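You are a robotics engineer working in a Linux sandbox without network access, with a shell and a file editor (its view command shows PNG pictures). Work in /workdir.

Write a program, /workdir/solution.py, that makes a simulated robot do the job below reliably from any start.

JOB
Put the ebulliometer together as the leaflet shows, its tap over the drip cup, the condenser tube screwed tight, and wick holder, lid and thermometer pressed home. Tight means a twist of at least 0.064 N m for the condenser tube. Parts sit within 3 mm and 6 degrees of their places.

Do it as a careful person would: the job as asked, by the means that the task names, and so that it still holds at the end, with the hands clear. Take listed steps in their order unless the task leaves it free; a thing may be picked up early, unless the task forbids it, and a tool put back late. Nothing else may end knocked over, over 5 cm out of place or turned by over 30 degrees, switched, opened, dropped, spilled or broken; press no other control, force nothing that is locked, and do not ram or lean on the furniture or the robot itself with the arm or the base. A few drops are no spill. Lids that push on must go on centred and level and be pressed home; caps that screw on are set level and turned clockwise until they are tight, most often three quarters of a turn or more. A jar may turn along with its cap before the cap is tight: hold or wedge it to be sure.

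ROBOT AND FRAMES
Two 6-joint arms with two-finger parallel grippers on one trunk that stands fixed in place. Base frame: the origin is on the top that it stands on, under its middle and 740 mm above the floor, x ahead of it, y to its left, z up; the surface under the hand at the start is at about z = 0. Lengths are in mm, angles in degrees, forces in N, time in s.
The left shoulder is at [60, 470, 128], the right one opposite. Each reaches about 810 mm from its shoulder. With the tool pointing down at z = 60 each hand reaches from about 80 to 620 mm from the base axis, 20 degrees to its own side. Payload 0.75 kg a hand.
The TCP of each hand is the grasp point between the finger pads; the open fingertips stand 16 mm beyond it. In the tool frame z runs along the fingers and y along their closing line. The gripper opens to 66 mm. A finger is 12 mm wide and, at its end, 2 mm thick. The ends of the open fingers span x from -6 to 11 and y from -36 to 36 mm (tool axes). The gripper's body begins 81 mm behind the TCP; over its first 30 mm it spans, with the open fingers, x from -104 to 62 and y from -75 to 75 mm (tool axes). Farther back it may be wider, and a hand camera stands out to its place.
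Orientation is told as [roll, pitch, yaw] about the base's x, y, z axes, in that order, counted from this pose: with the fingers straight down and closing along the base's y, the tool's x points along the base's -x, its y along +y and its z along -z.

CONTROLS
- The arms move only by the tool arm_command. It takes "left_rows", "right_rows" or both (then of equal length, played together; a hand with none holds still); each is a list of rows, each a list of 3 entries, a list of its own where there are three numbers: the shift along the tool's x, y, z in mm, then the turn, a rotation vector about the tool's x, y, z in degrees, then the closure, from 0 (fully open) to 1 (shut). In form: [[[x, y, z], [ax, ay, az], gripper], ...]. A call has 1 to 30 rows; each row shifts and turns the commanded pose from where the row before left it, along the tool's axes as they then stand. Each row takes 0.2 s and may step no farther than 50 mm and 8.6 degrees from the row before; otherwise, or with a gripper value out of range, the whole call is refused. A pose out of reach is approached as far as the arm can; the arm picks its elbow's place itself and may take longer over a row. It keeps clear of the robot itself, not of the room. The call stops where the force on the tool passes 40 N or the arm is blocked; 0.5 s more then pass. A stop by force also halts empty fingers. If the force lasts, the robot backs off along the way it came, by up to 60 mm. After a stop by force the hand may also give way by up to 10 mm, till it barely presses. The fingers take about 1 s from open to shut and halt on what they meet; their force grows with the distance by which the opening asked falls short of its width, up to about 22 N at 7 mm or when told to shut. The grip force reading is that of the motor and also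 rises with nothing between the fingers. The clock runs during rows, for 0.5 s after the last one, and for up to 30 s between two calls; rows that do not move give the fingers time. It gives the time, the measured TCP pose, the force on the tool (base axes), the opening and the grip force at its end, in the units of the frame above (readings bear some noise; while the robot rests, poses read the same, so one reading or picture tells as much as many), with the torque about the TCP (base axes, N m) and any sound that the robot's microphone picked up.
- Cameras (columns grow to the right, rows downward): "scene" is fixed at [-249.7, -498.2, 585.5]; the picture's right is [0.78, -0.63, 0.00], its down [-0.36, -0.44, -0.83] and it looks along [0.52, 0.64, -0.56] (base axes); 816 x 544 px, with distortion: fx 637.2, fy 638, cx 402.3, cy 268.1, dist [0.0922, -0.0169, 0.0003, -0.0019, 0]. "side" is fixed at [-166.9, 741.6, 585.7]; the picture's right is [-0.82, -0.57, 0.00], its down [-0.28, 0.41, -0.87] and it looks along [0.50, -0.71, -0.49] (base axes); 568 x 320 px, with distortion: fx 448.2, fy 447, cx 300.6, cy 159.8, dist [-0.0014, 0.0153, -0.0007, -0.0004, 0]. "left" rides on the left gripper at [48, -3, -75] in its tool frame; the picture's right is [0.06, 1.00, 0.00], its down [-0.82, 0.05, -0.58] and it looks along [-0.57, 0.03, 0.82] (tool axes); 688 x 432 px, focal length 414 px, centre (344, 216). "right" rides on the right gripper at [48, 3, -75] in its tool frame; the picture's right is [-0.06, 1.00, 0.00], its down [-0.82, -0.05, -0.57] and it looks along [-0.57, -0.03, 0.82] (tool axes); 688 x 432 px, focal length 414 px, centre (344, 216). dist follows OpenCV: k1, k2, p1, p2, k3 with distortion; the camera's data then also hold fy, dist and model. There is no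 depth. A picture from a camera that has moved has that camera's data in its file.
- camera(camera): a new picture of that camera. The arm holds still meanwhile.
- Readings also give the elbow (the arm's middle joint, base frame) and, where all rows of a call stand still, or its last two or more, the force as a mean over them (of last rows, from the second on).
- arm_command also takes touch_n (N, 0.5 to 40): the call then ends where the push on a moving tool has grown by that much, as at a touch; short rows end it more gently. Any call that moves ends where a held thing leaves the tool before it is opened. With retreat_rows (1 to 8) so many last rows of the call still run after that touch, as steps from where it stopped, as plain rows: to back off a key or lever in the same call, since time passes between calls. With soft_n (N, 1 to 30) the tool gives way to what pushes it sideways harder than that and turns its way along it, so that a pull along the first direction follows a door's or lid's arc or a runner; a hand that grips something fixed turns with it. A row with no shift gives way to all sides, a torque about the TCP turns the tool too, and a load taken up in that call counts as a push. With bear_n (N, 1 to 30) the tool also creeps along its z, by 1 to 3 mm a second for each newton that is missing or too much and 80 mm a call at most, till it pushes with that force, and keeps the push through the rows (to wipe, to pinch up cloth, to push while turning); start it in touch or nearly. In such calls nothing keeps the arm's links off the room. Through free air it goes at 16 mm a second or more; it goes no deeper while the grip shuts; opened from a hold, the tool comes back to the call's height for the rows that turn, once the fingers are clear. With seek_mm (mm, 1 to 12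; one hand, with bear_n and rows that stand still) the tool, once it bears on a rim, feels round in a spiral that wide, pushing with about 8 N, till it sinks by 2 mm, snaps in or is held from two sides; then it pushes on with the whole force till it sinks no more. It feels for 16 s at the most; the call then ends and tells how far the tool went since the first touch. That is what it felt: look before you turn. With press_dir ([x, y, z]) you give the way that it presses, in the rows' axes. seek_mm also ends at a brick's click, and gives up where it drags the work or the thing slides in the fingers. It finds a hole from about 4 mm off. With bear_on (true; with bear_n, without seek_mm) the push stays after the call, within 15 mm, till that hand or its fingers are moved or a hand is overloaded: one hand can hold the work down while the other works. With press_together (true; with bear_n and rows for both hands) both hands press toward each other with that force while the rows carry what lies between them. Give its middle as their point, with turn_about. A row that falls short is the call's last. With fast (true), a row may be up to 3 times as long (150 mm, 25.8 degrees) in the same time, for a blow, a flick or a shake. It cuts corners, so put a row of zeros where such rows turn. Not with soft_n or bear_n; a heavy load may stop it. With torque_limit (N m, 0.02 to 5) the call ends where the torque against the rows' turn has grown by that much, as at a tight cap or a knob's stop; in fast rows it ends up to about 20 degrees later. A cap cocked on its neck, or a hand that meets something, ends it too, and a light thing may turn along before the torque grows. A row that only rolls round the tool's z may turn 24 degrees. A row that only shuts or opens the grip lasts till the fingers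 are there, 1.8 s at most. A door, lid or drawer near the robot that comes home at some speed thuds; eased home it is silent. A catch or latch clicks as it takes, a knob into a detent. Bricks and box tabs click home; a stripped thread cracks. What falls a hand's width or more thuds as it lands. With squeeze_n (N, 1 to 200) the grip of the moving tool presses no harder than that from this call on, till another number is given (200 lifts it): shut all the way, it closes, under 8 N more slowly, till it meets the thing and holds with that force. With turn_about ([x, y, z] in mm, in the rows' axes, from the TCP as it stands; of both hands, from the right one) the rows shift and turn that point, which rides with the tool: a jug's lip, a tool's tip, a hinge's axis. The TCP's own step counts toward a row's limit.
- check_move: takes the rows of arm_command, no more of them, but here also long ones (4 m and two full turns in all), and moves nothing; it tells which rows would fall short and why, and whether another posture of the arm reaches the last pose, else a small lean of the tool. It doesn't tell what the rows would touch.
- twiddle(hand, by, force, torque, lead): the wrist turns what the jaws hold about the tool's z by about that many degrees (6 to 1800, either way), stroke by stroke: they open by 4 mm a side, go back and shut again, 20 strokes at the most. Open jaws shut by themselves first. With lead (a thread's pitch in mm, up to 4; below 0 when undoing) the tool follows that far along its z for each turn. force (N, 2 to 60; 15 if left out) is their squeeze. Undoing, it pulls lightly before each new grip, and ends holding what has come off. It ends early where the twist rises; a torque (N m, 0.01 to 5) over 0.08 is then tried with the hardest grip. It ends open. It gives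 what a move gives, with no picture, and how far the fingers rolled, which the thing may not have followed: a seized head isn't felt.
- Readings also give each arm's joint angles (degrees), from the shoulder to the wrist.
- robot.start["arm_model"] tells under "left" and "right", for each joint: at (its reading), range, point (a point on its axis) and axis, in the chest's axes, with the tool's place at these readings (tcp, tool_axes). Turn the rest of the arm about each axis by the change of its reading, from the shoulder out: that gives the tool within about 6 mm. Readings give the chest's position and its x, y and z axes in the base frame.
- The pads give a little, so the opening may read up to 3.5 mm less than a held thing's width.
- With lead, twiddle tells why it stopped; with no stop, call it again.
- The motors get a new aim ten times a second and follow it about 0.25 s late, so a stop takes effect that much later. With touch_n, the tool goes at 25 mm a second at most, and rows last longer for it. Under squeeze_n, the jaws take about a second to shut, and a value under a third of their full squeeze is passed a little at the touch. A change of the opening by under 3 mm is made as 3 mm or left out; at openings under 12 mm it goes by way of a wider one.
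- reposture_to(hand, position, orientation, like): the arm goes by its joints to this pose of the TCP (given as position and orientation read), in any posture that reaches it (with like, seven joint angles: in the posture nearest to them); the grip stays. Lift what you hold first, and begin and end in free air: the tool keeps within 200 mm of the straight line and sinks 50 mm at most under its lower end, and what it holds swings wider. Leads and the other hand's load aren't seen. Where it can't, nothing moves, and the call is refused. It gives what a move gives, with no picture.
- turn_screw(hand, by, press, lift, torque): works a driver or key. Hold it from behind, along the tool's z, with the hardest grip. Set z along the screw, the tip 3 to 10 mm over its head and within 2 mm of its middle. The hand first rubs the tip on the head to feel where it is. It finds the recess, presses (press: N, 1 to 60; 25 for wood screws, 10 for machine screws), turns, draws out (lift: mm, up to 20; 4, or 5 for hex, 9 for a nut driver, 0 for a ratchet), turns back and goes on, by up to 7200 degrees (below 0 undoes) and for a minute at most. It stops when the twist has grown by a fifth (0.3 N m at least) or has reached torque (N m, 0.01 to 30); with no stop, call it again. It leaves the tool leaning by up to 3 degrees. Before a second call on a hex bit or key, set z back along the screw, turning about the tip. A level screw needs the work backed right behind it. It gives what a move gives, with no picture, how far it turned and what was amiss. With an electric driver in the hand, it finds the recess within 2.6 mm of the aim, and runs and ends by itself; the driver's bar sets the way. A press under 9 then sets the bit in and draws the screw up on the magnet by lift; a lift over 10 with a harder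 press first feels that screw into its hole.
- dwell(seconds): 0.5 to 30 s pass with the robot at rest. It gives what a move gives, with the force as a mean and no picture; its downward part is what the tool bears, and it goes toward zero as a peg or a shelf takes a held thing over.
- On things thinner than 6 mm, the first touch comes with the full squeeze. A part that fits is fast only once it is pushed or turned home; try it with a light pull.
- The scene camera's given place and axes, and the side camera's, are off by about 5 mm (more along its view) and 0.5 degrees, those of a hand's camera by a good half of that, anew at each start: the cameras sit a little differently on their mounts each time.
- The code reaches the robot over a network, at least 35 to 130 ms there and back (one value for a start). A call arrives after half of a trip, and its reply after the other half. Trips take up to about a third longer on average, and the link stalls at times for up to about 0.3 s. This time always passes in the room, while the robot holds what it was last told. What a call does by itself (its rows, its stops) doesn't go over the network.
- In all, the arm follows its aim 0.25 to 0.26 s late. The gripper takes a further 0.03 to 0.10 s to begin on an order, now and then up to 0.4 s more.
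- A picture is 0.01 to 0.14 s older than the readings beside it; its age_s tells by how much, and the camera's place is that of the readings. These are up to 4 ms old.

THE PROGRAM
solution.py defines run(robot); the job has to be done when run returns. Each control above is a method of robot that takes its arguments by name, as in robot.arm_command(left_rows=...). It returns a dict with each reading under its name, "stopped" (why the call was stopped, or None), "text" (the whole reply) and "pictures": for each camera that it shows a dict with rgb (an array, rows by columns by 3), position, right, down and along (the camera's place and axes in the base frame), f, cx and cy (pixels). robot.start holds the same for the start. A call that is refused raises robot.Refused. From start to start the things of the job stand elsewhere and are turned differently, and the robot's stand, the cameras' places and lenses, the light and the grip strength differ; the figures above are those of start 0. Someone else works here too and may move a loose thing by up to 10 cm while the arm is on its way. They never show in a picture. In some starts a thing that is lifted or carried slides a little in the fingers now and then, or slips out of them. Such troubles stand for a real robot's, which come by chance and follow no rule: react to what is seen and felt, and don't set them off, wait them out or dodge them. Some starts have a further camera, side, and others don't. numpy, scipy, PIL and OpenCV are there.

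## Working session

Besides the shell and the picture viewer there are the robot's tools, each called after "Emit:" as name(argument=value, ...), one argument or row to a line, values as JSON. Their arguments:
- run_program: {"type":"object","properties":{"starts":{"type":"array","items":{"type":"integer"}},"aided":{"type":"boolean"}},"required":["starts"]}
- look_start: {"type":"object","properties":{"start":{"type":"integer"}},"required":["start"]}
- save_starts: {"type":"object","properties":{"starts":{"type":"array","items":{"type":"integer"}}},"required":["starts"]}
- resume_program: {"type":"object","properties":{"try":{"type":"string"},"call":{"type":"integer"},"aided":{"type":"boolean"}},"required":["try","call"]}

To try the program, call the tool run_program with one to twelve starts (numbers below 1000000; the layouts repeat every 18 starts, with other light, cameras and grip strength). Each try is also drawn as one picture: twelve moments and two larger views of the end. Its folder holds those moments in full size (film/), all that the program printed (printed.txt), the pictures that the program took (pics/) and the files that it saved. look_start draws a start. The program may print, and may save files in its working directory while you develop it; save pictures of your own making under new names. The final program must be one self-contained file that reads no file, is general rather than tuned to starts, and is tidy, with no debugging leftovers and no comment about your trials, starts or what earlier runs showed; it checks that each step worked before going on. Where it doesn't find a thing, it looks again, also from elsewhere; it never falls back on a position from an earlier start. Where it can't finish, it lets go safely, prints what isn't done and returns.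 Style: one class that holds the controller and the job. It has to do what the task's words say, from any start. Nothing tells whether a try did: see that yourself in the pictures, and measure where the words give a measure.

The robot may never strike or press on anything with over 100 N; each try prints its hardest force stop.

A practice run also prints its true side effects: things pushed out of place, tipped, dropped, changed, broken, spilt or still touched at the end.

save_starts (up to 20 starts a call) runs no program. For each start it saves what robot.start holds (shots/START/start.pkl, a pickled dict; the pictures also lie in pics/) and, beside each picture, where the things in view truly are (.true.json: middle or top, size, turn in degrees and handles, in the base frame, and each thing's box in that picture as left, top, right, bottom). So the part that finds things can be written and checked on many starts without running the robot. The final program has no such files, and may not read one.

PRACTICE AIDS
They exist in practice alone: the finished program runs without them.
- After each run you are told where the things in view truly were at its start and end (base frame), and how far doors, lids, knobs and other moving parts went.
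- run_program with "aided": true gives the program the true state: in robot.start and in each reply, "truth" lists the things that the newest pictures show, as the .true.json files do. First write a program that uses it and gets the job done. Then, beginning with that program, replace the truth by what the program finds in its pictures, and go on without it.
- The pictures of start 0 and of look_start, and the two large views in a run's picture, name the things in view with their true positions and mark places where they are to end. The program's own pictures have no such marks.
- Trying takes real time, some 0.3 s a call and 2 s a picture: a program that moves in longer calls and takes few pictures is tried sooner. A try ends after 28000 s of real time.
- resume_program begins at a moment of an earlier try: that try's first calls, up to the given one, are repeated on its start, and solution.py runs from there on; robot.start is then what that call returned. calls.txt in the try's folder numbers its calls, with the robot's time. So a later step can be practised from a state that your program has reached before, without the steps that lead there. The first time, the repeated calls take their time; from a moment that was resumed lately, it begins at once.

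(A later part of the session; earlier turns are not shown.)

View /workdir/view/scenes0.png

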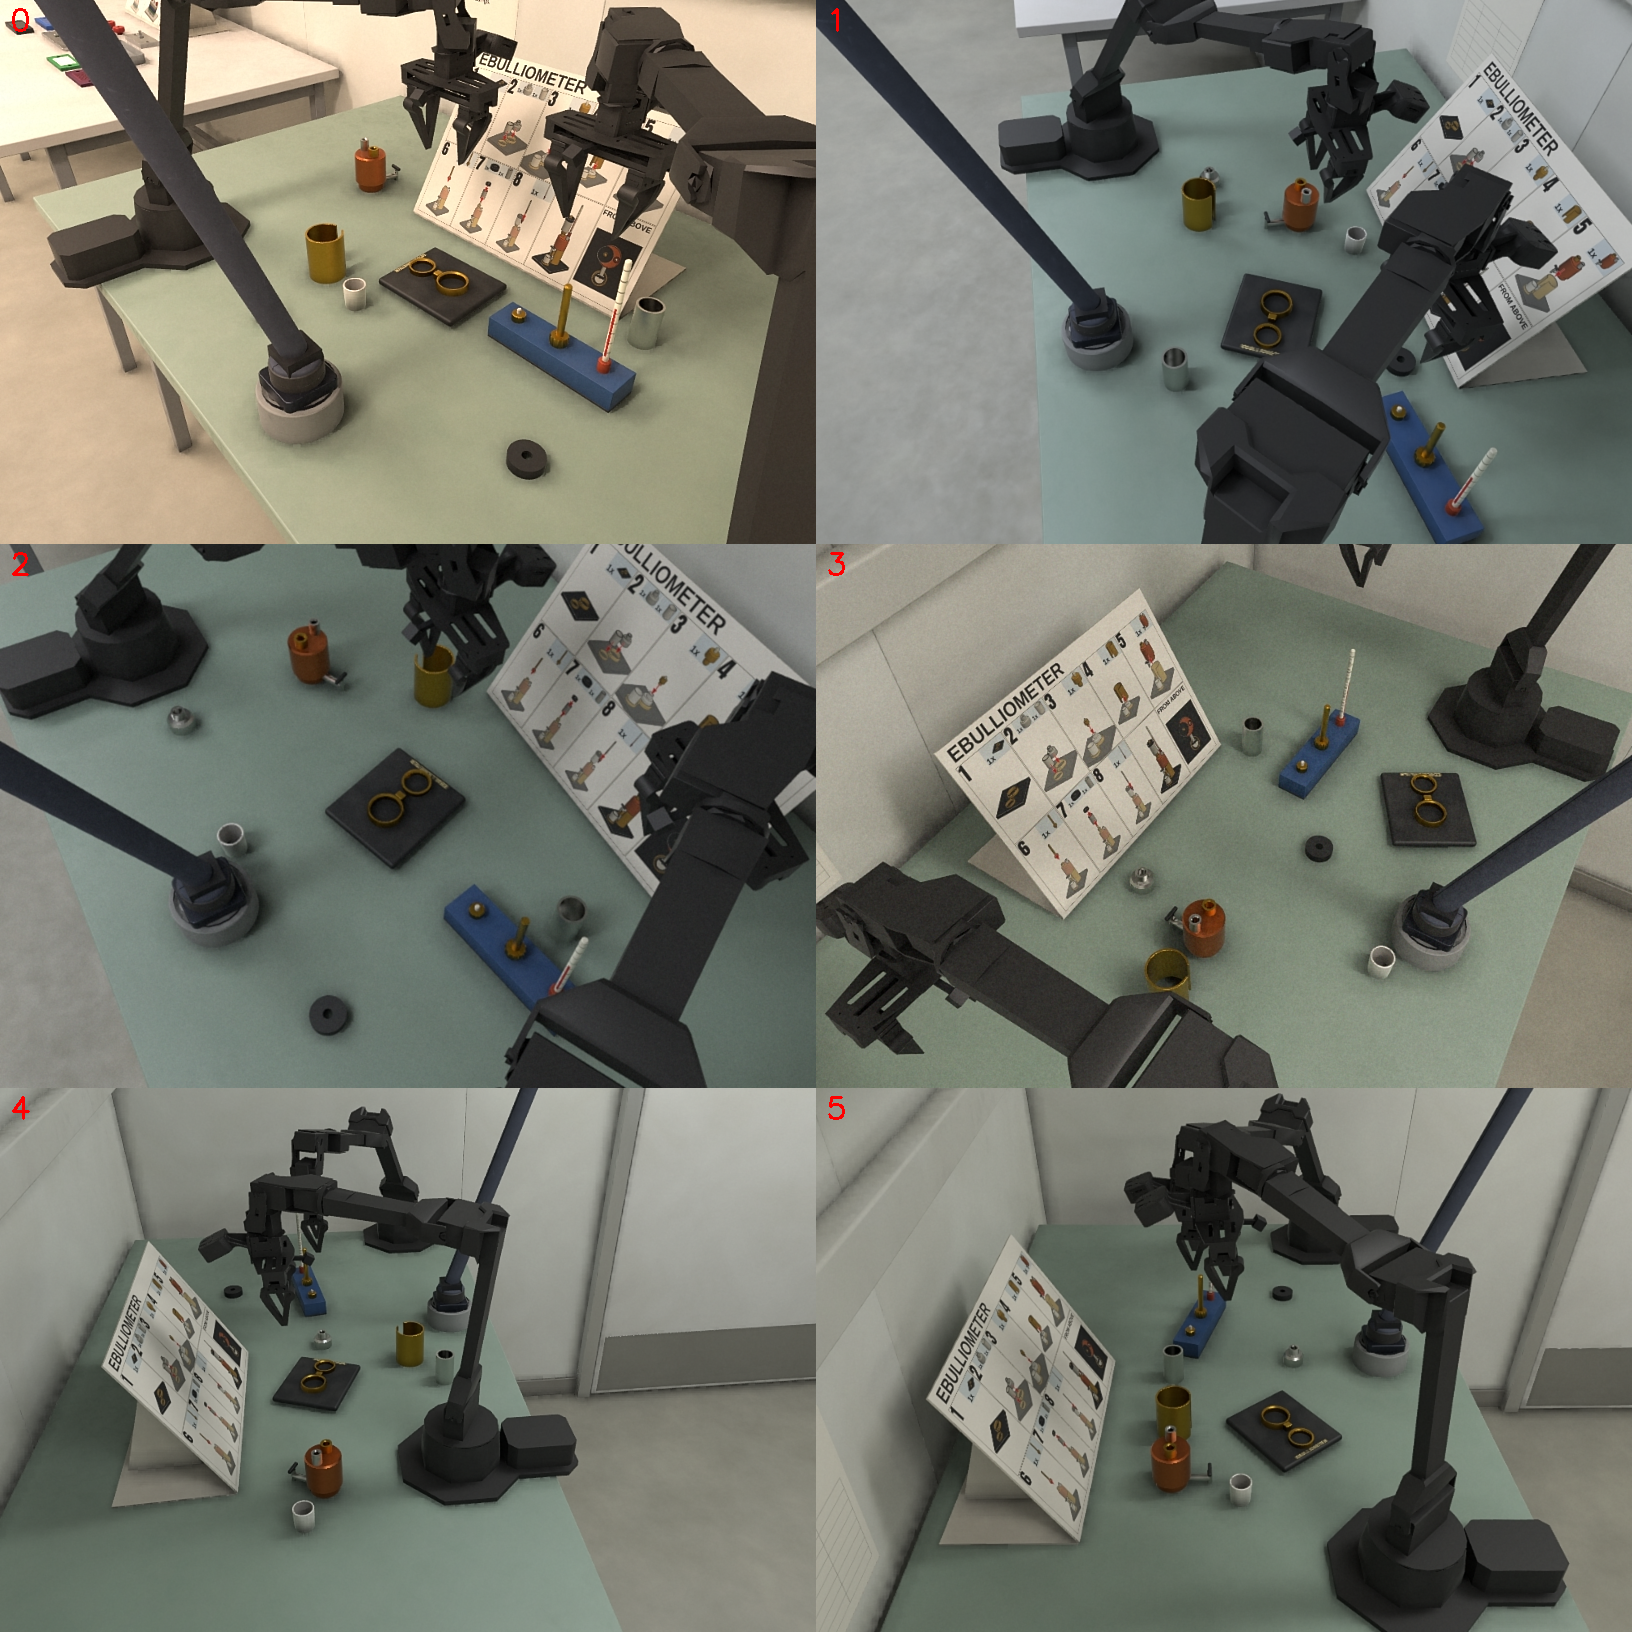

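View /workdir/view/scenes1.png

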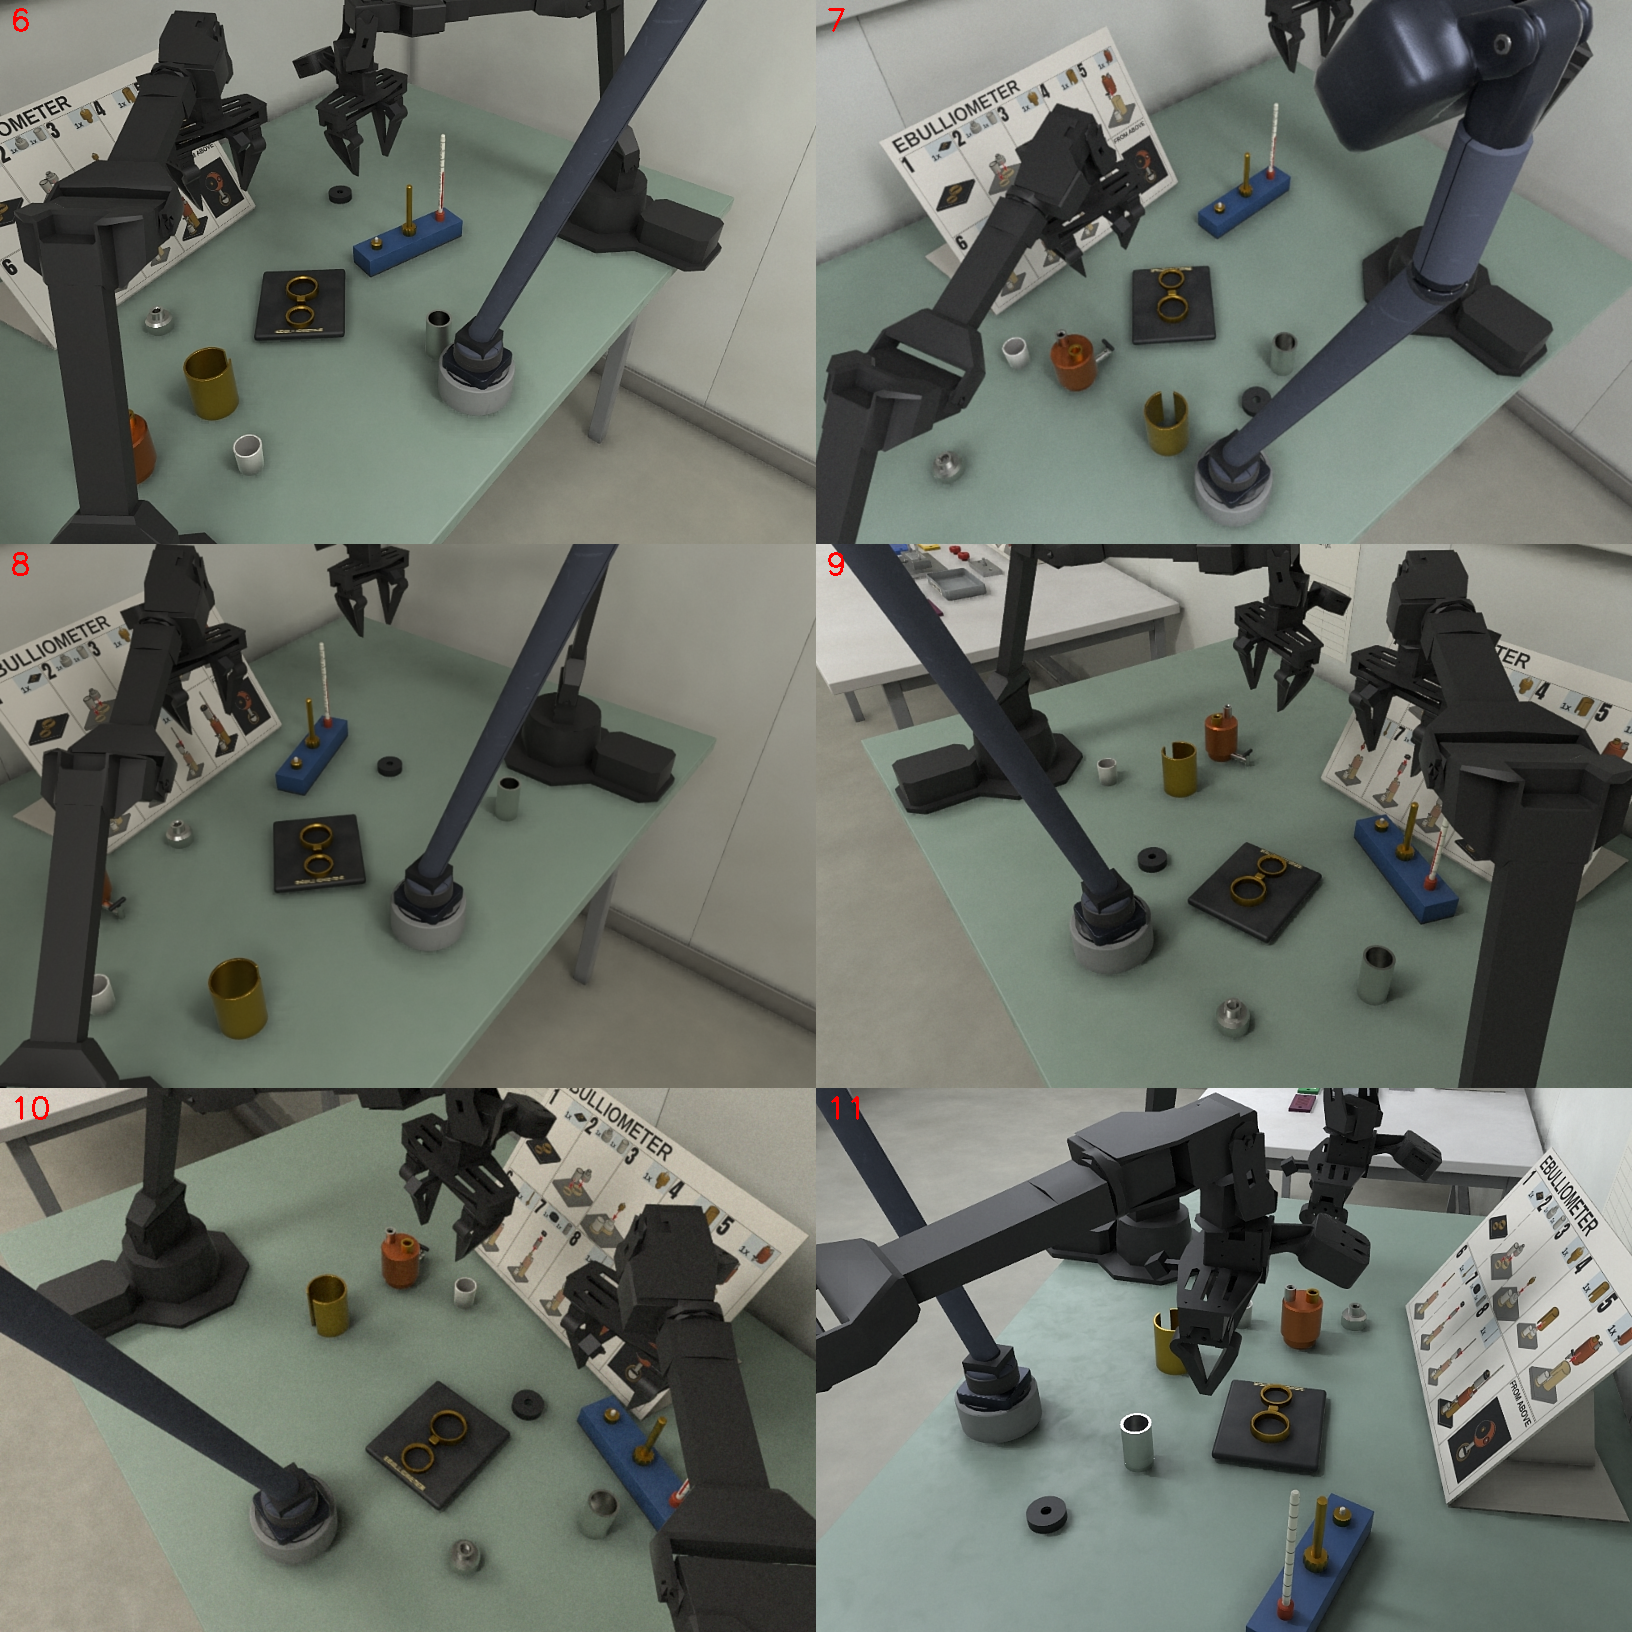

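View /workdir/view/scenes2.png

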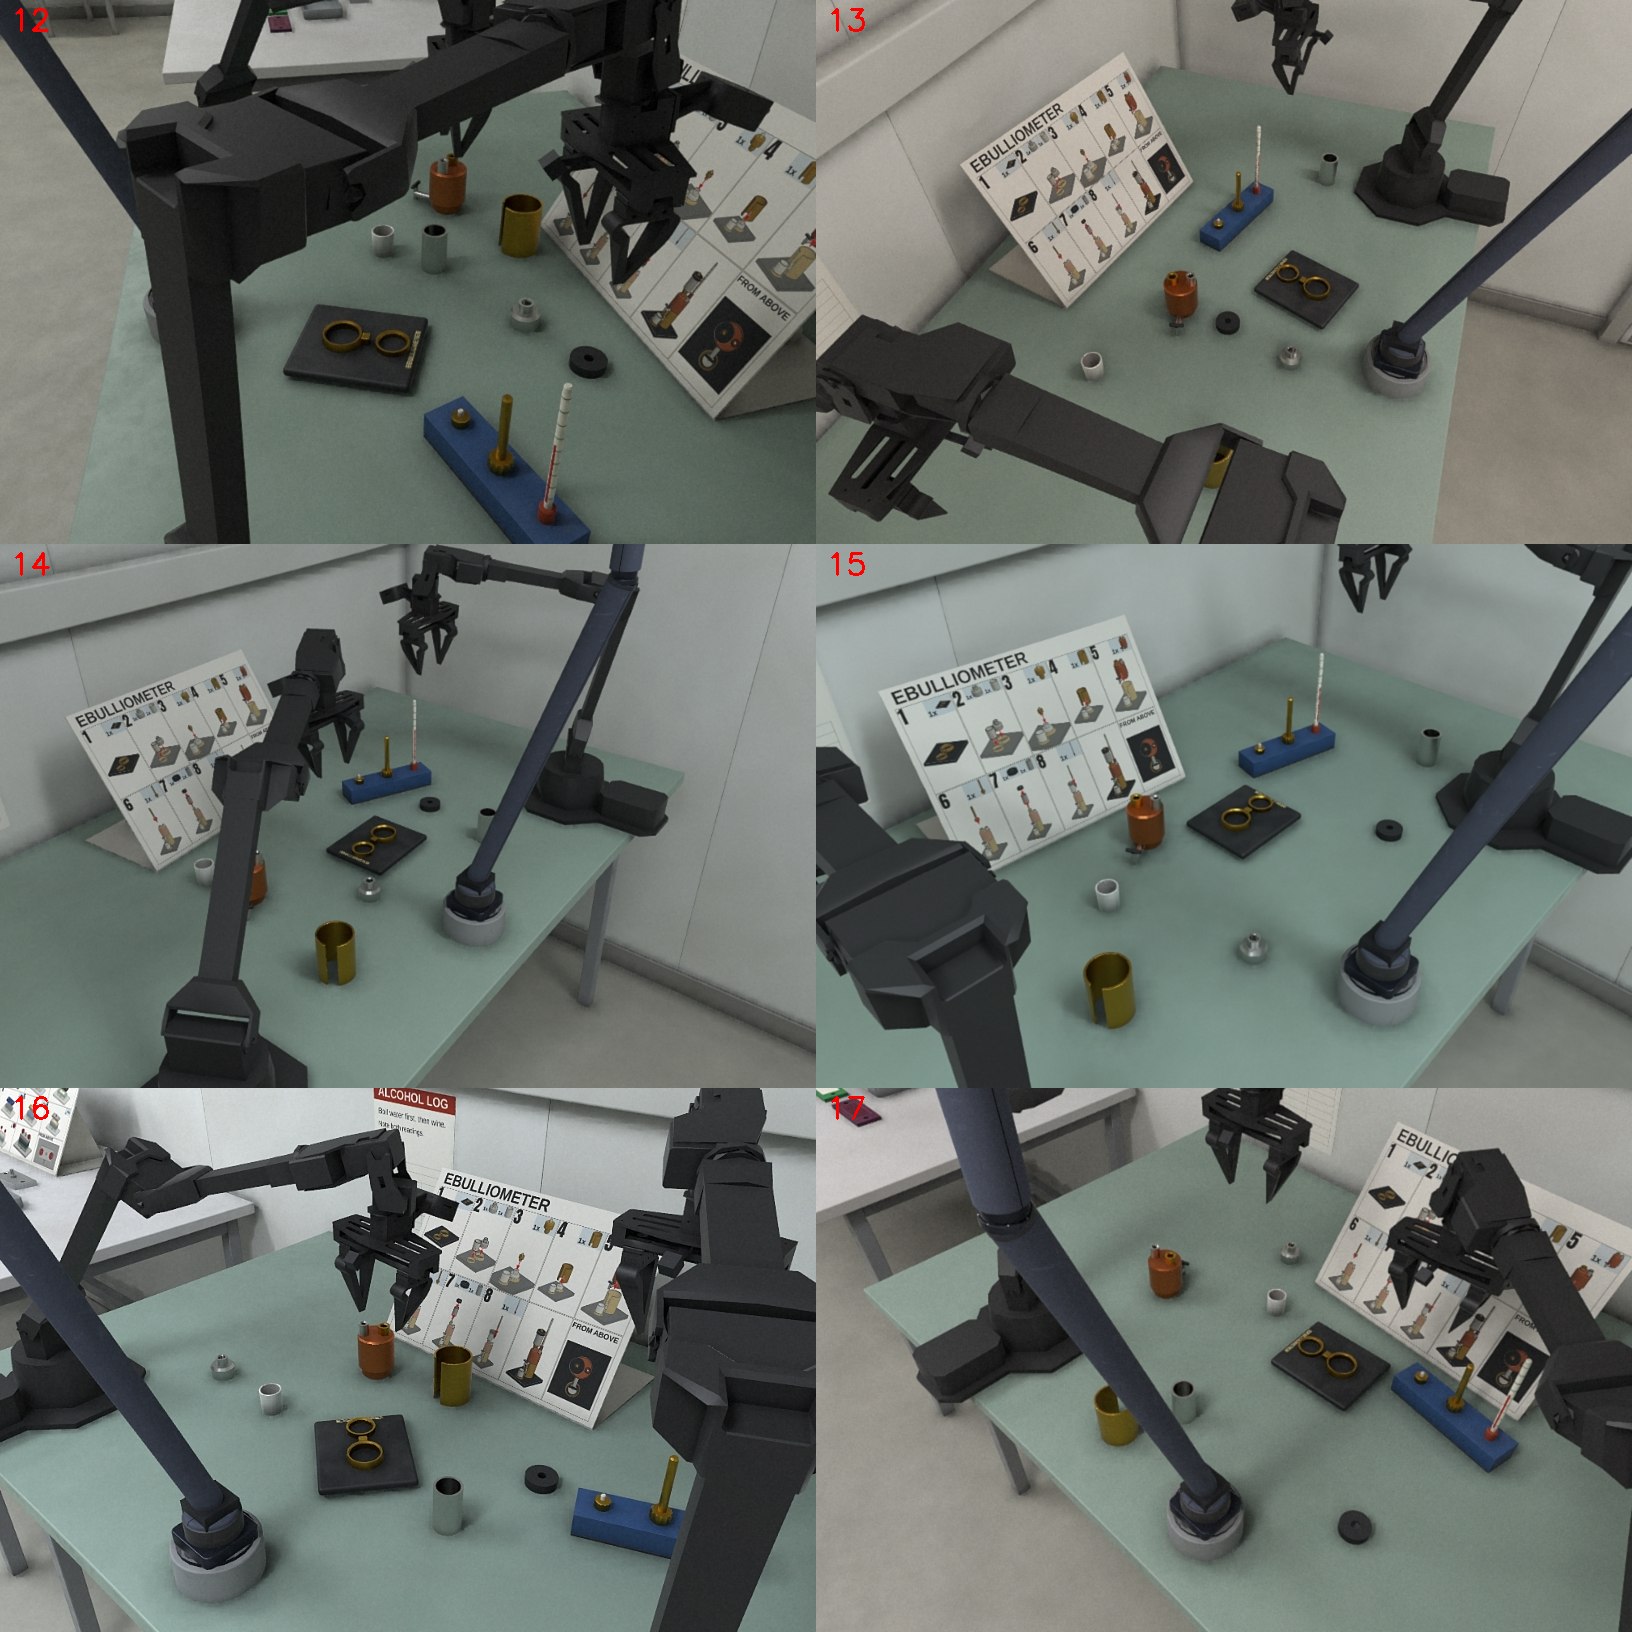

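```bash
cd /workdir; cat > solution.py <<'E'
import numpy as np, time, pickle, cv2
from scipy.spatial.transform import Rotation as Rot
R0=np.diag([-1.,1,-1])
def ori(rpy): return Rot.from_euler('xyz',rpy,degrees=True).as_matrix()@R0
class C:
    def __init__(s,robot):
        s.r=robot; s.last=robot.start
        s.cmd={h:s.pose(h) for h in('left','right')}
    def pose(s,h): return np.array(s.last[h+'_position']),ori(s.last[h+'_orientation'])
    def go(s,h,p,R,g=0,step=40,**k):
        p0,Ra=s.cmd[h]; p=np.array(p,float)
        rv=Rot.from_matrix(Ra.T@R).as_rotvec()
        n=int(max(1,np.ceil(np.linalg.norm(p-p0)/step),np.ceil(np.degrees(np.linalg.norm(rv))/8)))
        rows=[];Rc=Ra
        for i in range(n):
            rows.append([list(map(float,Rc.T@(p-p0)/n)),list(map(float,np.degrees(rv)/n)),g]); Rc=Rc@Rot.from_rotvec(rv/n).as_matrix()
        t=time.time()
        s.last=s.r.arm_command(**{h+'_rows':rows},**k); s.cmd[h]=(p,R)
        print('go',h,p,n,'real',round(time.time()-t,2),s.last['time_s'],s.last[h+'_position'],s.last[h+'_orientation'],s.last[h+'_contact_force'],s.last['stopped'],list(s.last.get('pictures',{})))
def run(robot):
    c=C(robot)
    print([m for m in dir(robot) if not m.startswith('_')])
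    c.go('right',[300,-134,320],ori([0,0,0]))
    print(c.last['text']); print(c.last.keys())
    for i in range(3): c.go('right',[300,-134,320],ori([0,0,0]))
    c.go('left',[330,200,260],ori([0,0,0]))
    for p in ([400,200,250],[400,70,250],[370,70,170],[370,200,170]):
        c.go('left',p,ori([0,-25,0]))
        t=time.time(); r=robot.camera(camera='left'); print('cam',time.time()-t,r.keys(),r['text'])
    c.go('left',[330,300,260],ori([0,0,0]))
    for p in ([400,-60,270],[390,-60,190]):
        c.go('right',p,ori([0,-25,0]))
        r=robot.camera(camera='right')
    print(r.get('truth'))
    print(robot.check_move(right_rows=[[[0,0,-400],[0,0,0],0]]))
E
```

```text
(no output)
```

Emit:
run_program(
  starts=[0],
  aided=true,
)

```text
start 0: the program ran to its end; ended at 15 s after 19 calls; force stops 0; side effects: none; picture: runs/002_start0/film.png
truly, at the start (base frame, mm): ebulliometer foot middle [296.0, 75.0, 13.0], turned -175.0 degrees; spirit lamp middle [57.0, 181.0, 17.0], turned 129.0 degrees; slotted chimney middle [184.0, 220.0, 38.0], turned 87.0 degrees; copper boiler middle [430.0, 406.0, 47.0], turned 84.0 degrees; cooling jacket middle [424.0, -185.0, 31.0], turned 99.0 degrees; drip cup middle [170.0, 126.0, 19.0], turned -131.0 degrees; wick holder middle [297.0, -74.0, 38.0], turned -87.0 degrees; condenser tube middle [300.0, -139.0, 74.0], turned -87.0 degrees; jacket lid middle [150.0, -221.0, 7.0], turned -138.0 degrees; thermometer middle [304.0, -204.0, 105.0], turned -87.0 degrees; thermometer holder middle [300.0, -139.0, 17.0], turned -87.0 degrees; ebulliometer leaflet middle [518.0, 74.0, 133.0], turned -87.0 degrees
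truly, at the end (base frame, mm): ebulliometer foot middle [296.0, 75.0, 13.0], turned -175.0 degrees; spirit lamp middle [57.0, 181.0, 17.0], turned 129.0 degrees; slotted chimney middle [184.0, 220.0, 38.0], turned 87.0 degrees; copper boiler middle [430.0, 406.0, 47.0], turned 84.0 degrees; cooling jacket middle [424.0, -185.0, 31.0], turned 99.0 degrees; drip cup middle [170.0, 126.0, 19.0], turned -131.0 degrees; wick holder middle [297.0, -74.0, 38.0], turned -87.0 degrees; condenser tube middle [300.0, -139.0, 74.0], turned -87.0 degrees; jacket lid middle [150.0, -221.0, 7.0], turned -138.0 degrees; thermometer middle [304.0, -204.0, 105.0], turned -87.0 degrees; thermometer holder middle [300.0, -139.0, 17.0], turned -87.0 degrees; ebulliometer leaflet middle [518.0, 74.0, 133.0], turned -87.0 degrees
, 13.0]}, {'name': 'thermometer', 'centre': [304.0, -204.0, 105.0], 'size': [15.0, 15.0, 178.0], 'yaw': -87.0, 'tilt': 0, 'foot_top_z': [16.0, 194.0]}, {'name': 'thermometer holder', 'centre': [300.0, -139.0, 17.0], 'size': [190.0, 50.0, 34.0], 'yaw': -87.0, 'tilt': 0, 'foot_top_z': [0.0, 34.0]}, {'name': 'ebulliometer leaflet', 'centre': [518.0, 74.0, 133.0], 'size': [420.0, 193.0, 265.0], 'yaw': -87.0, 'tilt': 0, 'foot_top_z': [0.0, 265.0]}]
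{'stopped': None, 'text': 'right hand would fall short: row 1 (row 1: the arm is stretched; short by 211.0 mm and 0.0 degrees; no clear posture reaches the last pose from here)', 'right hand would fall short': 'row 1 (row 1: the arm is stretched; short by 211.0 mm and 0.0 degrees; no clear posture reaches the last pose from here)', 'truth': [{'name': 'ebulliometer foot', 'centre': [296.0, 75.0, 13.0], 'size': [130.0, 150.0, 26.0], 'yaw': -175.0, 'tilt': 0, 'foot_top_z': [0.0, 26.0]}, {'name': 'spirit lamp', 'centre': [57.0, 181.0, 17.0], 'size': [38.0, 38.0, 34.0], 'yaw': 129.0, 'tilt': 0, 'foot_top_z': [0.0, 34.0]}, {'name': 'slotted chimney', 'centre': [184.0, 220.0, 38.0], 'size': [58.0, 57.0, 75.0], 'yaw': 87.0, 'tilt': 0, 'foot_top_z': [0.0, 75.0]}, {'name': 'copper boiler', 'centre': [430.0, 406.0, 47.0], 'size': [59.0, 93.0, 93.0], 'yaw': 84.0, 'tilt': 0, 'foot_top_z': [0.0, 93.0]}, {'name': 'cooling jacket', 'centre': [424.0, -185.0, 31.0], 'size': [36.0, 36.0, 62.0], 'yaw': 99.0, 'tilt': 0, 'foot_top_z': [0.0, 62.0]}, {'name': 'drip cup', 'centre': [170.0, 126.0, 19.0], 'size': [33.0, 33.0, 38.0], 'yaw': -131.0, 'tilt': 0, 'foot_top_z': [0.0, 38.0]}, {'name': 'wick holder', 'centre': [297.0, -74.0, 38.0], 'size': [19.0, 19.0, 29.0], 'yaw': -87.0, 'tilt': 0, 'foot_top_z': [23.0, 52.0]}, {'name': 'condenser tube', 'centre': [300.0, -139.0, 74.0], 'size': [24.0, 24.0, 104.0], 'yaw': -87.0, 'tilt': 0, 'foot_top_z': [22.0, 126.0]}, {'name': 'jacket lid', 'centre': [150.0, -221.0, 7.0], 'size': [43.0, 43.0, 13.0], 'yaw': -138.0, 'tilt': 0, 'foot_top_z': [0.0, 13.0]}, {'name': 'thermometer', 'centre': [304.0, -204.0, 105.0], 'size': [15.0, 15.0, 178.0], 'yaw': -87.0, 'tilt': 0, 'foot_top_z': [16.0, 194.0]}, {'name': 'thermometer holder', 'centre': [300.0, -139.0, 17.0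], 'size': [190.0, 50.0, 34.0], 'yaw': -87.0, 'tilt': 0, 'foot_top_z': [0.0, 34.0]}, {'name': 'ebulliometer leaflet', 'centre': [518.0, 74.0, 133.0], 'size': [420.0, 193.0, 265.0], 'yaw': -87.0, 'tilt': 0, 'foot_top_z': [0.0, 265.0]}], 'pictures': {}}
```

```bash
cd /workdir; ls -R runs/002_start0 | head -80; cut -c1-700 runs/002_start0/printed.txt; cut -c1-200 runs/002_start0/calls.txt
```

```text
runs/002_start0:
calls.txt
film
film.png
pics
printed.txt
solution.py

runs/002_start0/film:
00_0s.png
01_0s.png
02_6s.png
03_6s.png
04_6s.png
05_6s.png
06_12s.png
07_12s.png
08_12s.png
09_12s.png
10_15s.png
11_15s.png

runs/002_start0/pics:
000_left.json
000_left.png
000_right.json
000_right.png
000_scene.json
000_scene.png
000_side.json
000_side.png
008_left.json
008_left.png
010_left.json
010_left.png
012_left.json
012_left.png
014_left.json
014_left.png
018_right.json
018_right.png
020_right.json
020_right.png
['Refused', 'start']
go right [ 300. -134.  320.] 3 real 0.51 1.2 [301.2, -135.8, 322.2] [0.3, -0.2, 0.1] [-4.9, -5.1, -5.4] None []
time_s: 1.2
left_position: [330.7, 121.4, 214.5]
left_orientation: [0.6, 0.5, -0.3]
left_contact_force: [0.4, 0.1, -0.6]
left_ft_torque: [-0.04, -0.06, 0.04]
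left_finger_gap: 66.0
left_grasp_force: 0.1
left_joint angles: [52.2, 16.9, 0.0, 69.9, 0.1, 93.9, 51.8]
left_elbow: [148.9, 356.0, 398.2]
right_position: [301.2, -135.8, 322.2]
right_orientation: [0.3, -0.2, 0.1]
right_contact_force: [-4.9, -5.1, -5.4]
right_ft_torque: [0.13, -0.03, 0.03]
right_finger_gap: 66.0
right_grasp_force: 0.1
right_joint angles: [54.2, 15.1, 0.0, 51.4, 0.1, 113.1, 54.0]
right_elbow: [139.1, -359.9, 402.1]
right joints allow a turn about the tool's z of: [120.0, -230.0]
chest position: [0.0, -0.1, 127.8]
chest axes: [[1.0, 0.0, 0.0], [0.0, 1.0, 0.0], [0.0, 0.0, 1.0]]
dict_keys(['stopped', 'text', 'time_s', 'left_position', 'left_orientation', 'left_contact_force', 'left_ft_torque', 'left_finger_gap', 'left_grasp_force', 'left_joint angles', 'left_elbow', 'right_position', 'right_orientation', 'right_contact_force', 'right_ft_torque', 'right_finger_gap', 'right_grasp_force', 'right_joint angles', 'right_elbow', "right joints allow a turn about the tool's z of", 'chest position', 'chest axes', 'truth', 'pictures'])
go right [ 300. -134.  320.] 1 real 0.31 2.0 [301.2, -135.6, 322.6] [0.3, -0.2, 0.1] [-4.7, -6.4, -7.7] None []
go right [ 300. -134.  320.] 1 real 0.31 2.8 [301.3, -135.6, 322.7] [0.3, -0.2, 0.1] [-4.3, -6.6, -5.5] None []
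go right [ 300. -134.  320.] 1 real 0.35 3.6 [301.3, -135.5, 322.7] [0.3, -0.2, 0.1] [-4.8, -6.0, -5.5] None []
go left [330. 200. 260.] 3 real 0.51 4.8 [331.9, 196.6, 256.6] [0.1, 0.1, 0.0] [4.9, -6.1, 1.9] None []
go left [400. 200. 250.] 4 real 0.6 6.2 [399.1, 200.0, 245.6] [0.3, -24.0, -0.1] [6.6, -5.6, 2.1] None []
cam 0.8908312320709229 dict_keys(['stopped', 'text', 'taken', 'truth', 'pictures']) taken
go left [400.  70. 250.] 4 real 0.59 7.8 [398.6, 70.4, 252.2] [-0.3, -25.0, -0.1] [-5.2, 8.1, -5.2] None []
cam 0.4085264205932617 dict_keys(['stopped', 'text', 'taken', 'truth', 'pictures']) taken
go left [370.  70. 170.] 3 real 0.49 9.2 [371.0, 69.4, 159.6] [1.1, -24.3, -0.4] [5.5, -8.5, 1.0] None []
cam 0.39725232124328613 dict_keys(['stopped', 'text', 'taken', 'truth', 'pictures']) taken
go left [370. 200. 170.] 4 real 0.59 10.7 [371.9, 198.6, 167.0] [0.3, -24.7, 0.1] [5.4, -5.7, 0.0] None []
cam 0.40527939796447754 dict_keys(['stopped', 'text', 'taken', 'truth', 'pictures']) taken
go left [330. 300. 260.] 4 real 0.54 12.2 [331.9, 300.7, 252.3] [0.1, 0.3, 0.1] [1.2, -0.8, -2.8] None []
go right [400. -60. 270.] 4 real 0.87 13.6 [399.6, -61.7, 273.4] [-0.3, -24.4, 0.3] [-5.8, -9.4, -4.7] None []
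go right [390. -60. 190.] 3 real 0.54 14.9 [392.8, -57.0, 181.1] [-1.0, -24.1, 0.4] [6.9, 10.3, 2.0] None []
[{'name': 'ebulliometer foot', 'centre': [296.0, 75.0, 13.0], 'size': [130.0, 150.0, 26.0], 'yaw': -175.0, 'tilt': 0, 'foot_top_z': [0.0, 26.0]}, {'name': 'spirit lamp', 'centre': [57.0, 181.0, 17.0], 'size': [38.0, 38.0, 34.0], 'yaw': 129.0, 'tilt': 0, 'foot_top_z': [0.0, 34.0]}, {'name': 'slotted chimney', 'centre': [184.0, 220.0, 38.0], 'size': [58.0, 57.0, 75.0], 'yaw': 87.0, 'tilt': 0, 'foot_top_z': [0.0, 75.0]}, {'name': 'copper boiler', 'centre': [430.0, 406.0, 47.0], 'size': [59.0, 93.0, 93.0], 'yaw': 84.0, 'tilt': 0, 'foot_top_z': [0.0, 93.0]}, {'name': 'cooling jacket', 'centre': [424.0, -185.0, 31.0], 'size': [36.0, 36.0, 62.0], 'yaw': 99.0, 'tilt': 0, 'foot_top_z': [0.0, 62.0]}, 
{'stopped': None, 'text': 'right hand would fall short: row 1 (row 1: the arm is stretched; short by 211.0 mm and 0.0 degrees; no clear posture reaches the last pose from here)', 'right hand would fall short': 'row 1 (row 1: the arm is stretched; short by 211.0 mm and 0.0 degrees; no clear posture reaches the last pose from here)', 'truth': [{'name': 'ebulliometer foot', 'centre': [296.0, 75.0, 13.0], 'size': [130.0, 150.0, 26.0], 'yaw': -175.0, 'tilt': 0, 'foot_top_z': [0.0, 26.0]}, {'name': 'spirit lamp', 'centre': [57.0, 181.0, 17.0], 'size': [38.0, 38.0, 34.0], 'yaw': 129.0, 'tilt': 0, 'foot_top_z': [0.0, 34.0]}, {'name': 'slotted chimney', 'centre': [184.0, 220.0, 38.0], 'size': [58.0, 
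1 1.2 s arm_command
2 2.0 s arm_command
3 2.8 s arm_command
4 3.6 s arm_command
5 4.8 s arm_command
6 6.2 s arm_command
7 6.3 s camera
8 7.8 s arm_command
9 7.9 s camera
10 9.2 s arm_command
11 9.3 s camera
12 10.7 s arm_command
13 10.8 s camera
14 12.2 s arm_command
15 13.6 s arm_command
16 13.7 s camera
17 14.9 s arm_command
18 15.0 s camera
19 15.1 s check_move
```

```bash
cd /workdir; cat > tools/sheet.py <<'E'
import sys,cv2,numpy as np
# usage: sheet.py out cols scale [r] files...
out,cols,sc=sys.argv[1],int(sys.argv[2]),float(sys.argv[3]); fs=sys.argv[4:]
rot=fs[0]=='r'
if rot: fs=fs[1:]
ims=[]
for f in fs:
    im=cv2.imread(f)
    if rot: im=im[::-1,::-1].copy()
    if ims: im=cv2.resize(im,(ims[0].shape[1],ims[0].shape[0]),interpolation=cv2.INTER_CUBIC if sc>1 else cv2.INTER_AREA)
    else: im=cv2.resize(im,None,fx=sc,fy=sc,interpolation=cv2.INTER_CUBIC if sc>1 else cv2.INTER_AREA)
    cv2.putText(im,f.split('/')[-1][:-4],(4,16),0,.55,(0,255,255),1); ims.append(im)
while len(ims)%cols: ims.append(ims[0]*0)
cv2.imwrite(out,np.vstack([np.hstack(ims[i:i+cols]) for i in range(0,len(ims),cols)]))
E
python3 tools/sheet.py view/a.png 2 1.2 r runs/002_start0/pics/0{08,10,12,14,18,20}*.png
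```

```text
(no output)
```

View /workdir/view/a.png

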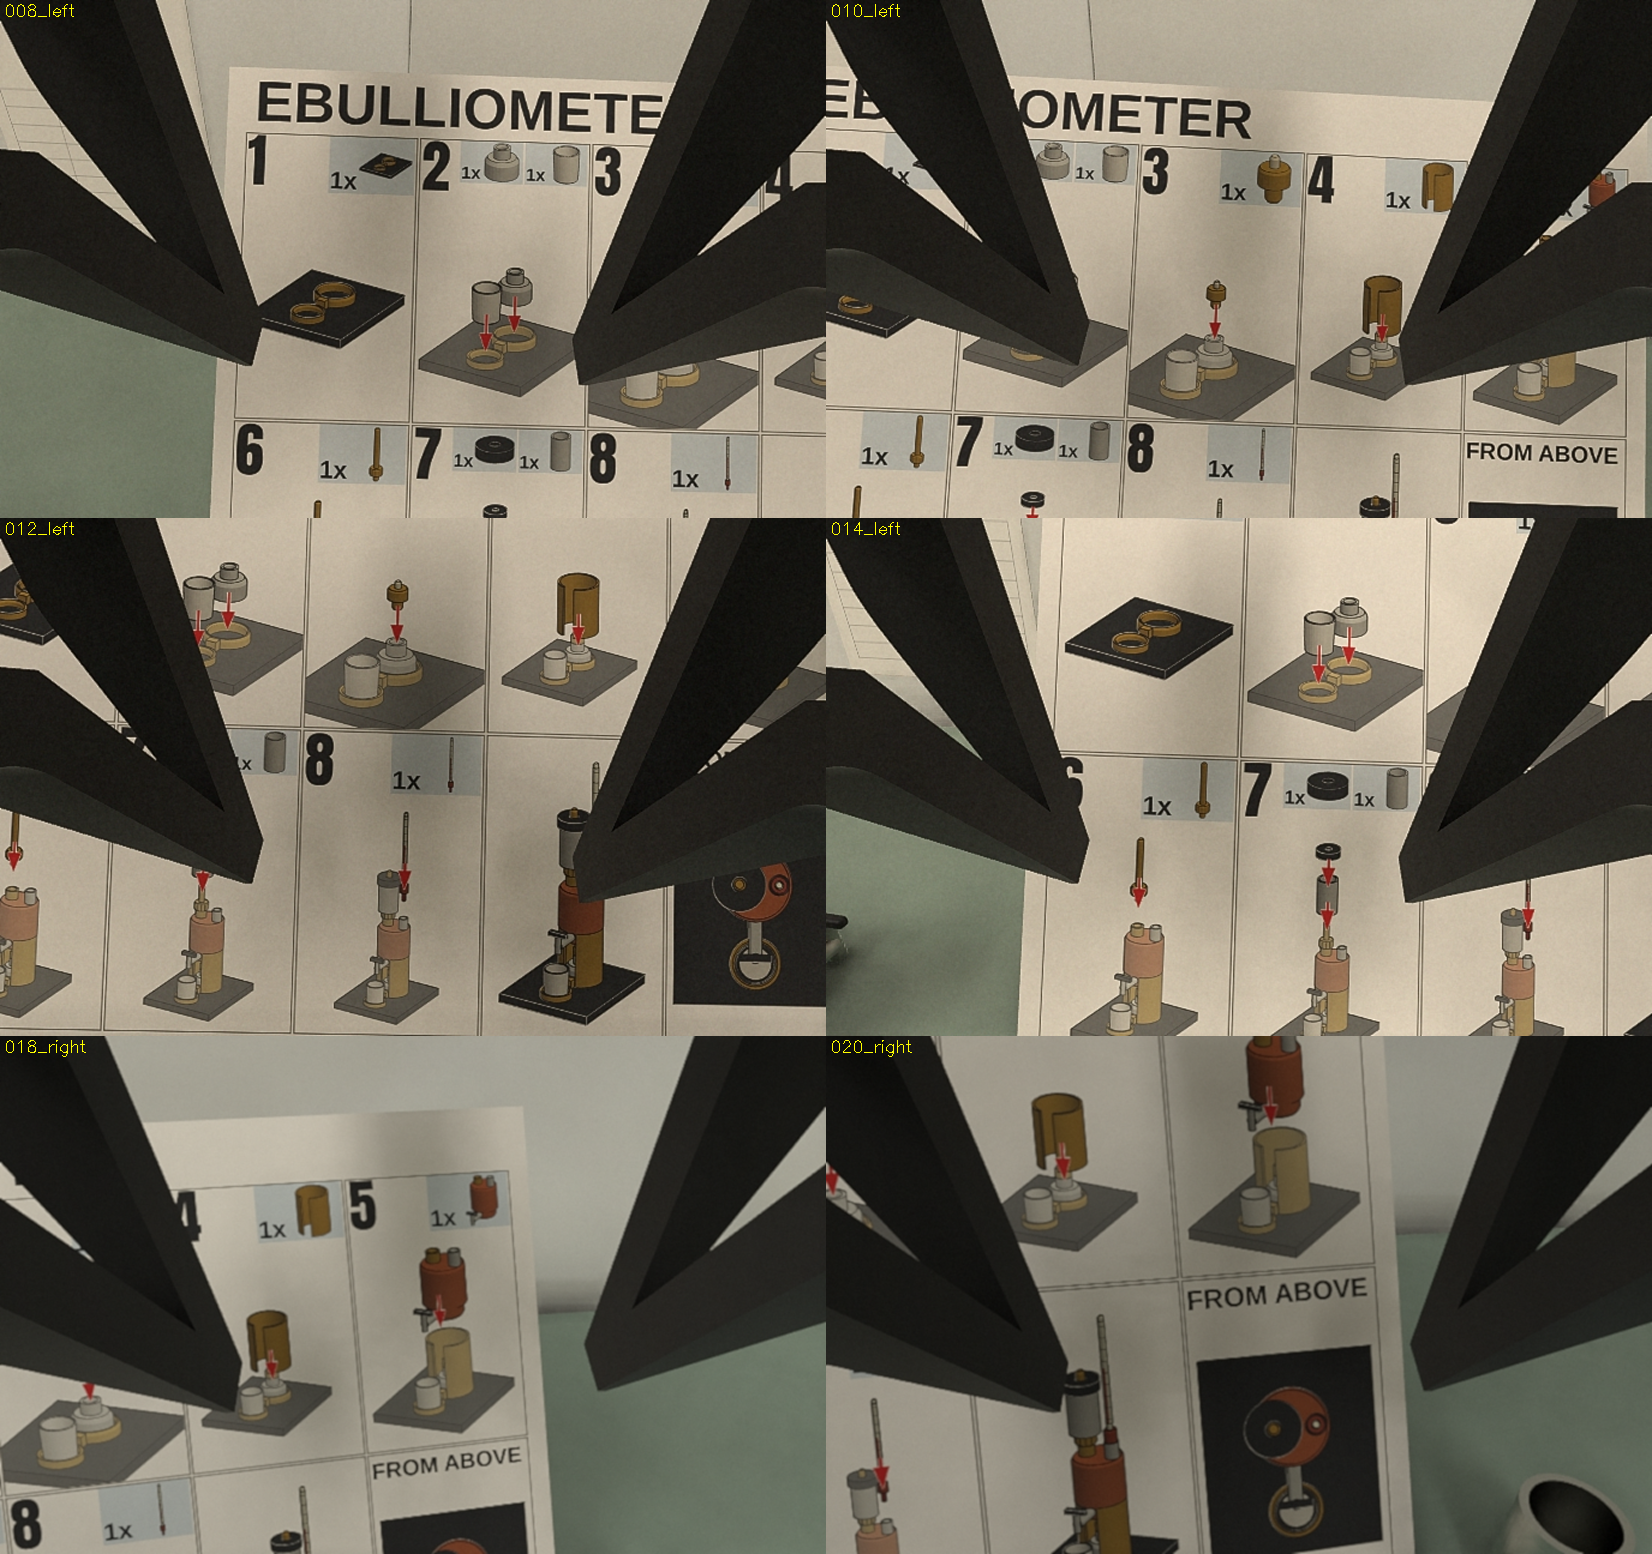

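```bash
cd /workdir; mkdir -p exp; cat > exp/base.py <<'E'
import numpy as np, time, pickle, cv2
from scipy.spatial.transform import Rotation as Rot
R0=np.diag([-1.,1,-1])
def ori(rpy): return Rot.from_euler('xyz',rpy,degrees=True).as_matrix()@R0
CAM={'left':np.array([48,-3,-75.]),'right':np.array([48,3,-75.])}
class C:
    def __init__(s,robot):
        s.r=robot; s.last=robot.start; s.log=[dict(kind='start',reply={k:v for k,v in robot.start.items() if k!='pictures'})]
        s.cmd={h:s.pose(h) for h in('left','right')}; s.g={'left':0,'right':0}
        s.truth={t['name']:t for t in robot.start.get('truth',[])}
    def pose(s,h): return np.array(s.last[h+'_position']),ori(s.last[h+'_orientation'])
    def go(s,h,p,R,g=None,step=40,hold=0,verbose=False,**k):
        if g is None: g=s.g[h]
        s.g[h]=g
        p0,Ra=s.cmd[h]; p=np.array(p,float)
        rv=Rot.from_matrix(Ra.T@R).as_rotvec()
        n=int(max(1,np.ceil(np.linalg.norm(p-p0)/step),np.ceil(np.degrees(np.linalg.norm(rv))/8)))
        rows=[];Rc=Ra
        for i in range(n):
            rows.append([list(map(float,Rc.T@(p-p0)/n)),list(map(float,np.degrees(rv)/n)),g]); Rc=Rc@Rot.from_rotvec(rv/n).as_matrix()
        rows+=[[[0,0,0],[0,0,0],g]]*hold
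        for i in range(0,len(rows),30):
            s.last=s.r.arm_command(**{h+'_rows':rows[i:i+30]},**k)
        s.cmd[h]=(p,R)
        s.log.append(dict(kind='go',hand=h,p=p,R=R,g=g,reply=s.last))
        if verbose or s.last['stopped']: print('go',h,p.round(1),n,s.last['time_s'],s.last[h+'_position'],s.last[h+'_orientation'],s.last[h+'_contact_force'],s.last[h+'_finger_gap'],s.last['stopped'])
    def snap(s,h,tag=''):
        r=s.r.camera(camera=h); P=r['pictures'][h]
        s.log.append(dict(kind='pic',hand=h,tag=tag,pic=P,reply=s.last,truth=r.get('truth')))
        for t in r.get('truth',[]): s.truth[t['name']]=t
    def look(s,h,T,d,yaw,pitch,tag='',roll=0,up=0.12):
        R=Rot.from_euler('z',yaw,degrees=True).as_matrix()@ori([roll,pitch,0])
        v=np.array([-0.57,0,0.82])+up*np.array([0.82,0,0.58]); v/=np.linalg.norm(v)
        p=np.array(T,float)-d*R@v-R@CAM[h]
        s.go(h,p,R); s.snap(h,tag)
    def save(s): pickle.dump(s.log,open('log.pkl','wb'))
E
cat exp/base.py - > solution.py <<'E'
def run(robot):
    c=C(robot); T=c.truth
    def at(n,z): return T[n]['centre'][:2]+[z]
    def up(h): 
        p,R=c.cmd[h]; c.go(h,[p[0],p[1],270],R)
    up('right'); c.go('right',[300,-450,300],ori([0,0,0]))
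    h='left'
    for n,z,d,views in [('ebulliometer foot',20,150,[(0,30),(0,0),(0,-25),(-60,-25),(-90,0),(-130,-20)]),
                  ('drip cup',25,150,[(-90,30),(-90,0),(-110,-25)]),
                  ('slotted chimney',50,170,[(-90,30),(-90,0),(-130,-20),(-180,-10)]),
                  ('spirit lamp',25,140,[(-90,30),(-120,0),(-130,-25)]),
                  ('copper boiler',65,170,[(0,30),(0,0),(0,-25),(-45,-25),(-90,-25),(-140,-15),(-180,-5),(60,-25)]),
                  ]:
        for y,p in views: c.look(h,at(n,z),d,y,p,n)
        up(h)
    c.go(h,[300,450,300],ori([0,0,0]))
    h='right'
    for n,z,d,views in [('jacket lid',10,140,[(90,30),(90,0),(90,-25)]),
                  ('cooling jacket',45,150,[(0,30),(0,10)]),
                  ('wick holder',40,140,[(0,20),(0,-25)]),
                  ('condenser tube',60,170,[(0,-25)]),
                  ('condenser tube',110,160,[(0,30)]),
                  ('thermometer',100,220,[(0,-25)]),
                  ]:
        for i,(y,p) in enumerate(views):
            if i==0:
                R=Rot.from_euler('z',y,degrees=True).as_matrix()@ori([0,p,0])
                v=np.array([-0.57,0,0.82])+.12*np.array([0.82,0,0.58]); v/=np.linalg.norm(v)
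                q=np.array(at(n,z))-d*R@v-R@CAM[h]; c.go(h,[q[0],q[1],270],R)
            c.look(h,at(n,z),d,y,p,n)
        up(h)
    c.save()
E
```

```text
(no output)
```

Emit:
run_program(
  starts=[0],
  aided=true,
)

```text
start 0: the program ran to its end; ended at 96 s after 88 calls; force stops 0; side effects: none; picture: runs/003_start0/film.png
truly, at the start (base frame, mm): ebulliometer foot middle [296.0, 75.0, 13.0], turned -175.0 degrees; spirit lamp middle [57.0, 181.0, 17.0], turned 129.0 degrees; slotted chimney middle [184.0, 220.0, 38.0], turned 87.0 degrees; copper boiler middle [430.0, 406.0, 47.0], turned 84.0 degrees; cooling jacket middle [424.0, -185.0, 31.0], turned 99.0 degrees; drip cup middle [170.0, 126.0, 19.0], turned -131.0 degrees; wick holder middle [297.0, -74.0, 38.0], turned -87.0 degrees; condenser tube middle [300.0, -139.0, 74.0], turned -87.0 degrees; jacket lid middle [150.0, -221.0, 7.0], turned -138.0 degrees; thermometer middle [304.0, -204.0, 105.0], turned -87.0 degrees; thermometer holder middle [300.0, -139.0, 17.0], turned -87.0 degrees; ebulliometer leaflet middle [518.0, 74.0, 133.0], turned -87.0 degrees
truly, at the end (base frame, mm): ebulliometer foot middle [296.0, 75.0, 13.0], turned -175.0 degrees; spirit lamp middle [57.0, 181.0, 17.0], turned 129.0 degrees; slotted chimney middle [184.0, 220.0, 38.0], turned 87.0 degrees; copper boiler middle [430.0, 406.0, 47.0], turned 84.0 degrees; cooling jacket middle [424.0, -185.0, 31.0], turned 99.0 degrees; drip cup middle [127.0, 40.0, 19.0], turned -141.0 degrees; wick holder middle [297.0, -74.0, 38.0], turned -87.0 degrees; condenser tube middle [300.0, -139.0, 74.0], turned -87.0 degrees; jacket lid middle [150.0, -221.0, 7.0], turned -138.0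 degrees; thermometer middle [304.0, -204.0, 105.0], turned -87.0 degrees; thermometer holder middle [300.0, -139.0, 17.0], turned -87.0 degrees; ebulliometer leaflet middle [518.0, 75.0, 133.0], turned -87.0 degrees
```

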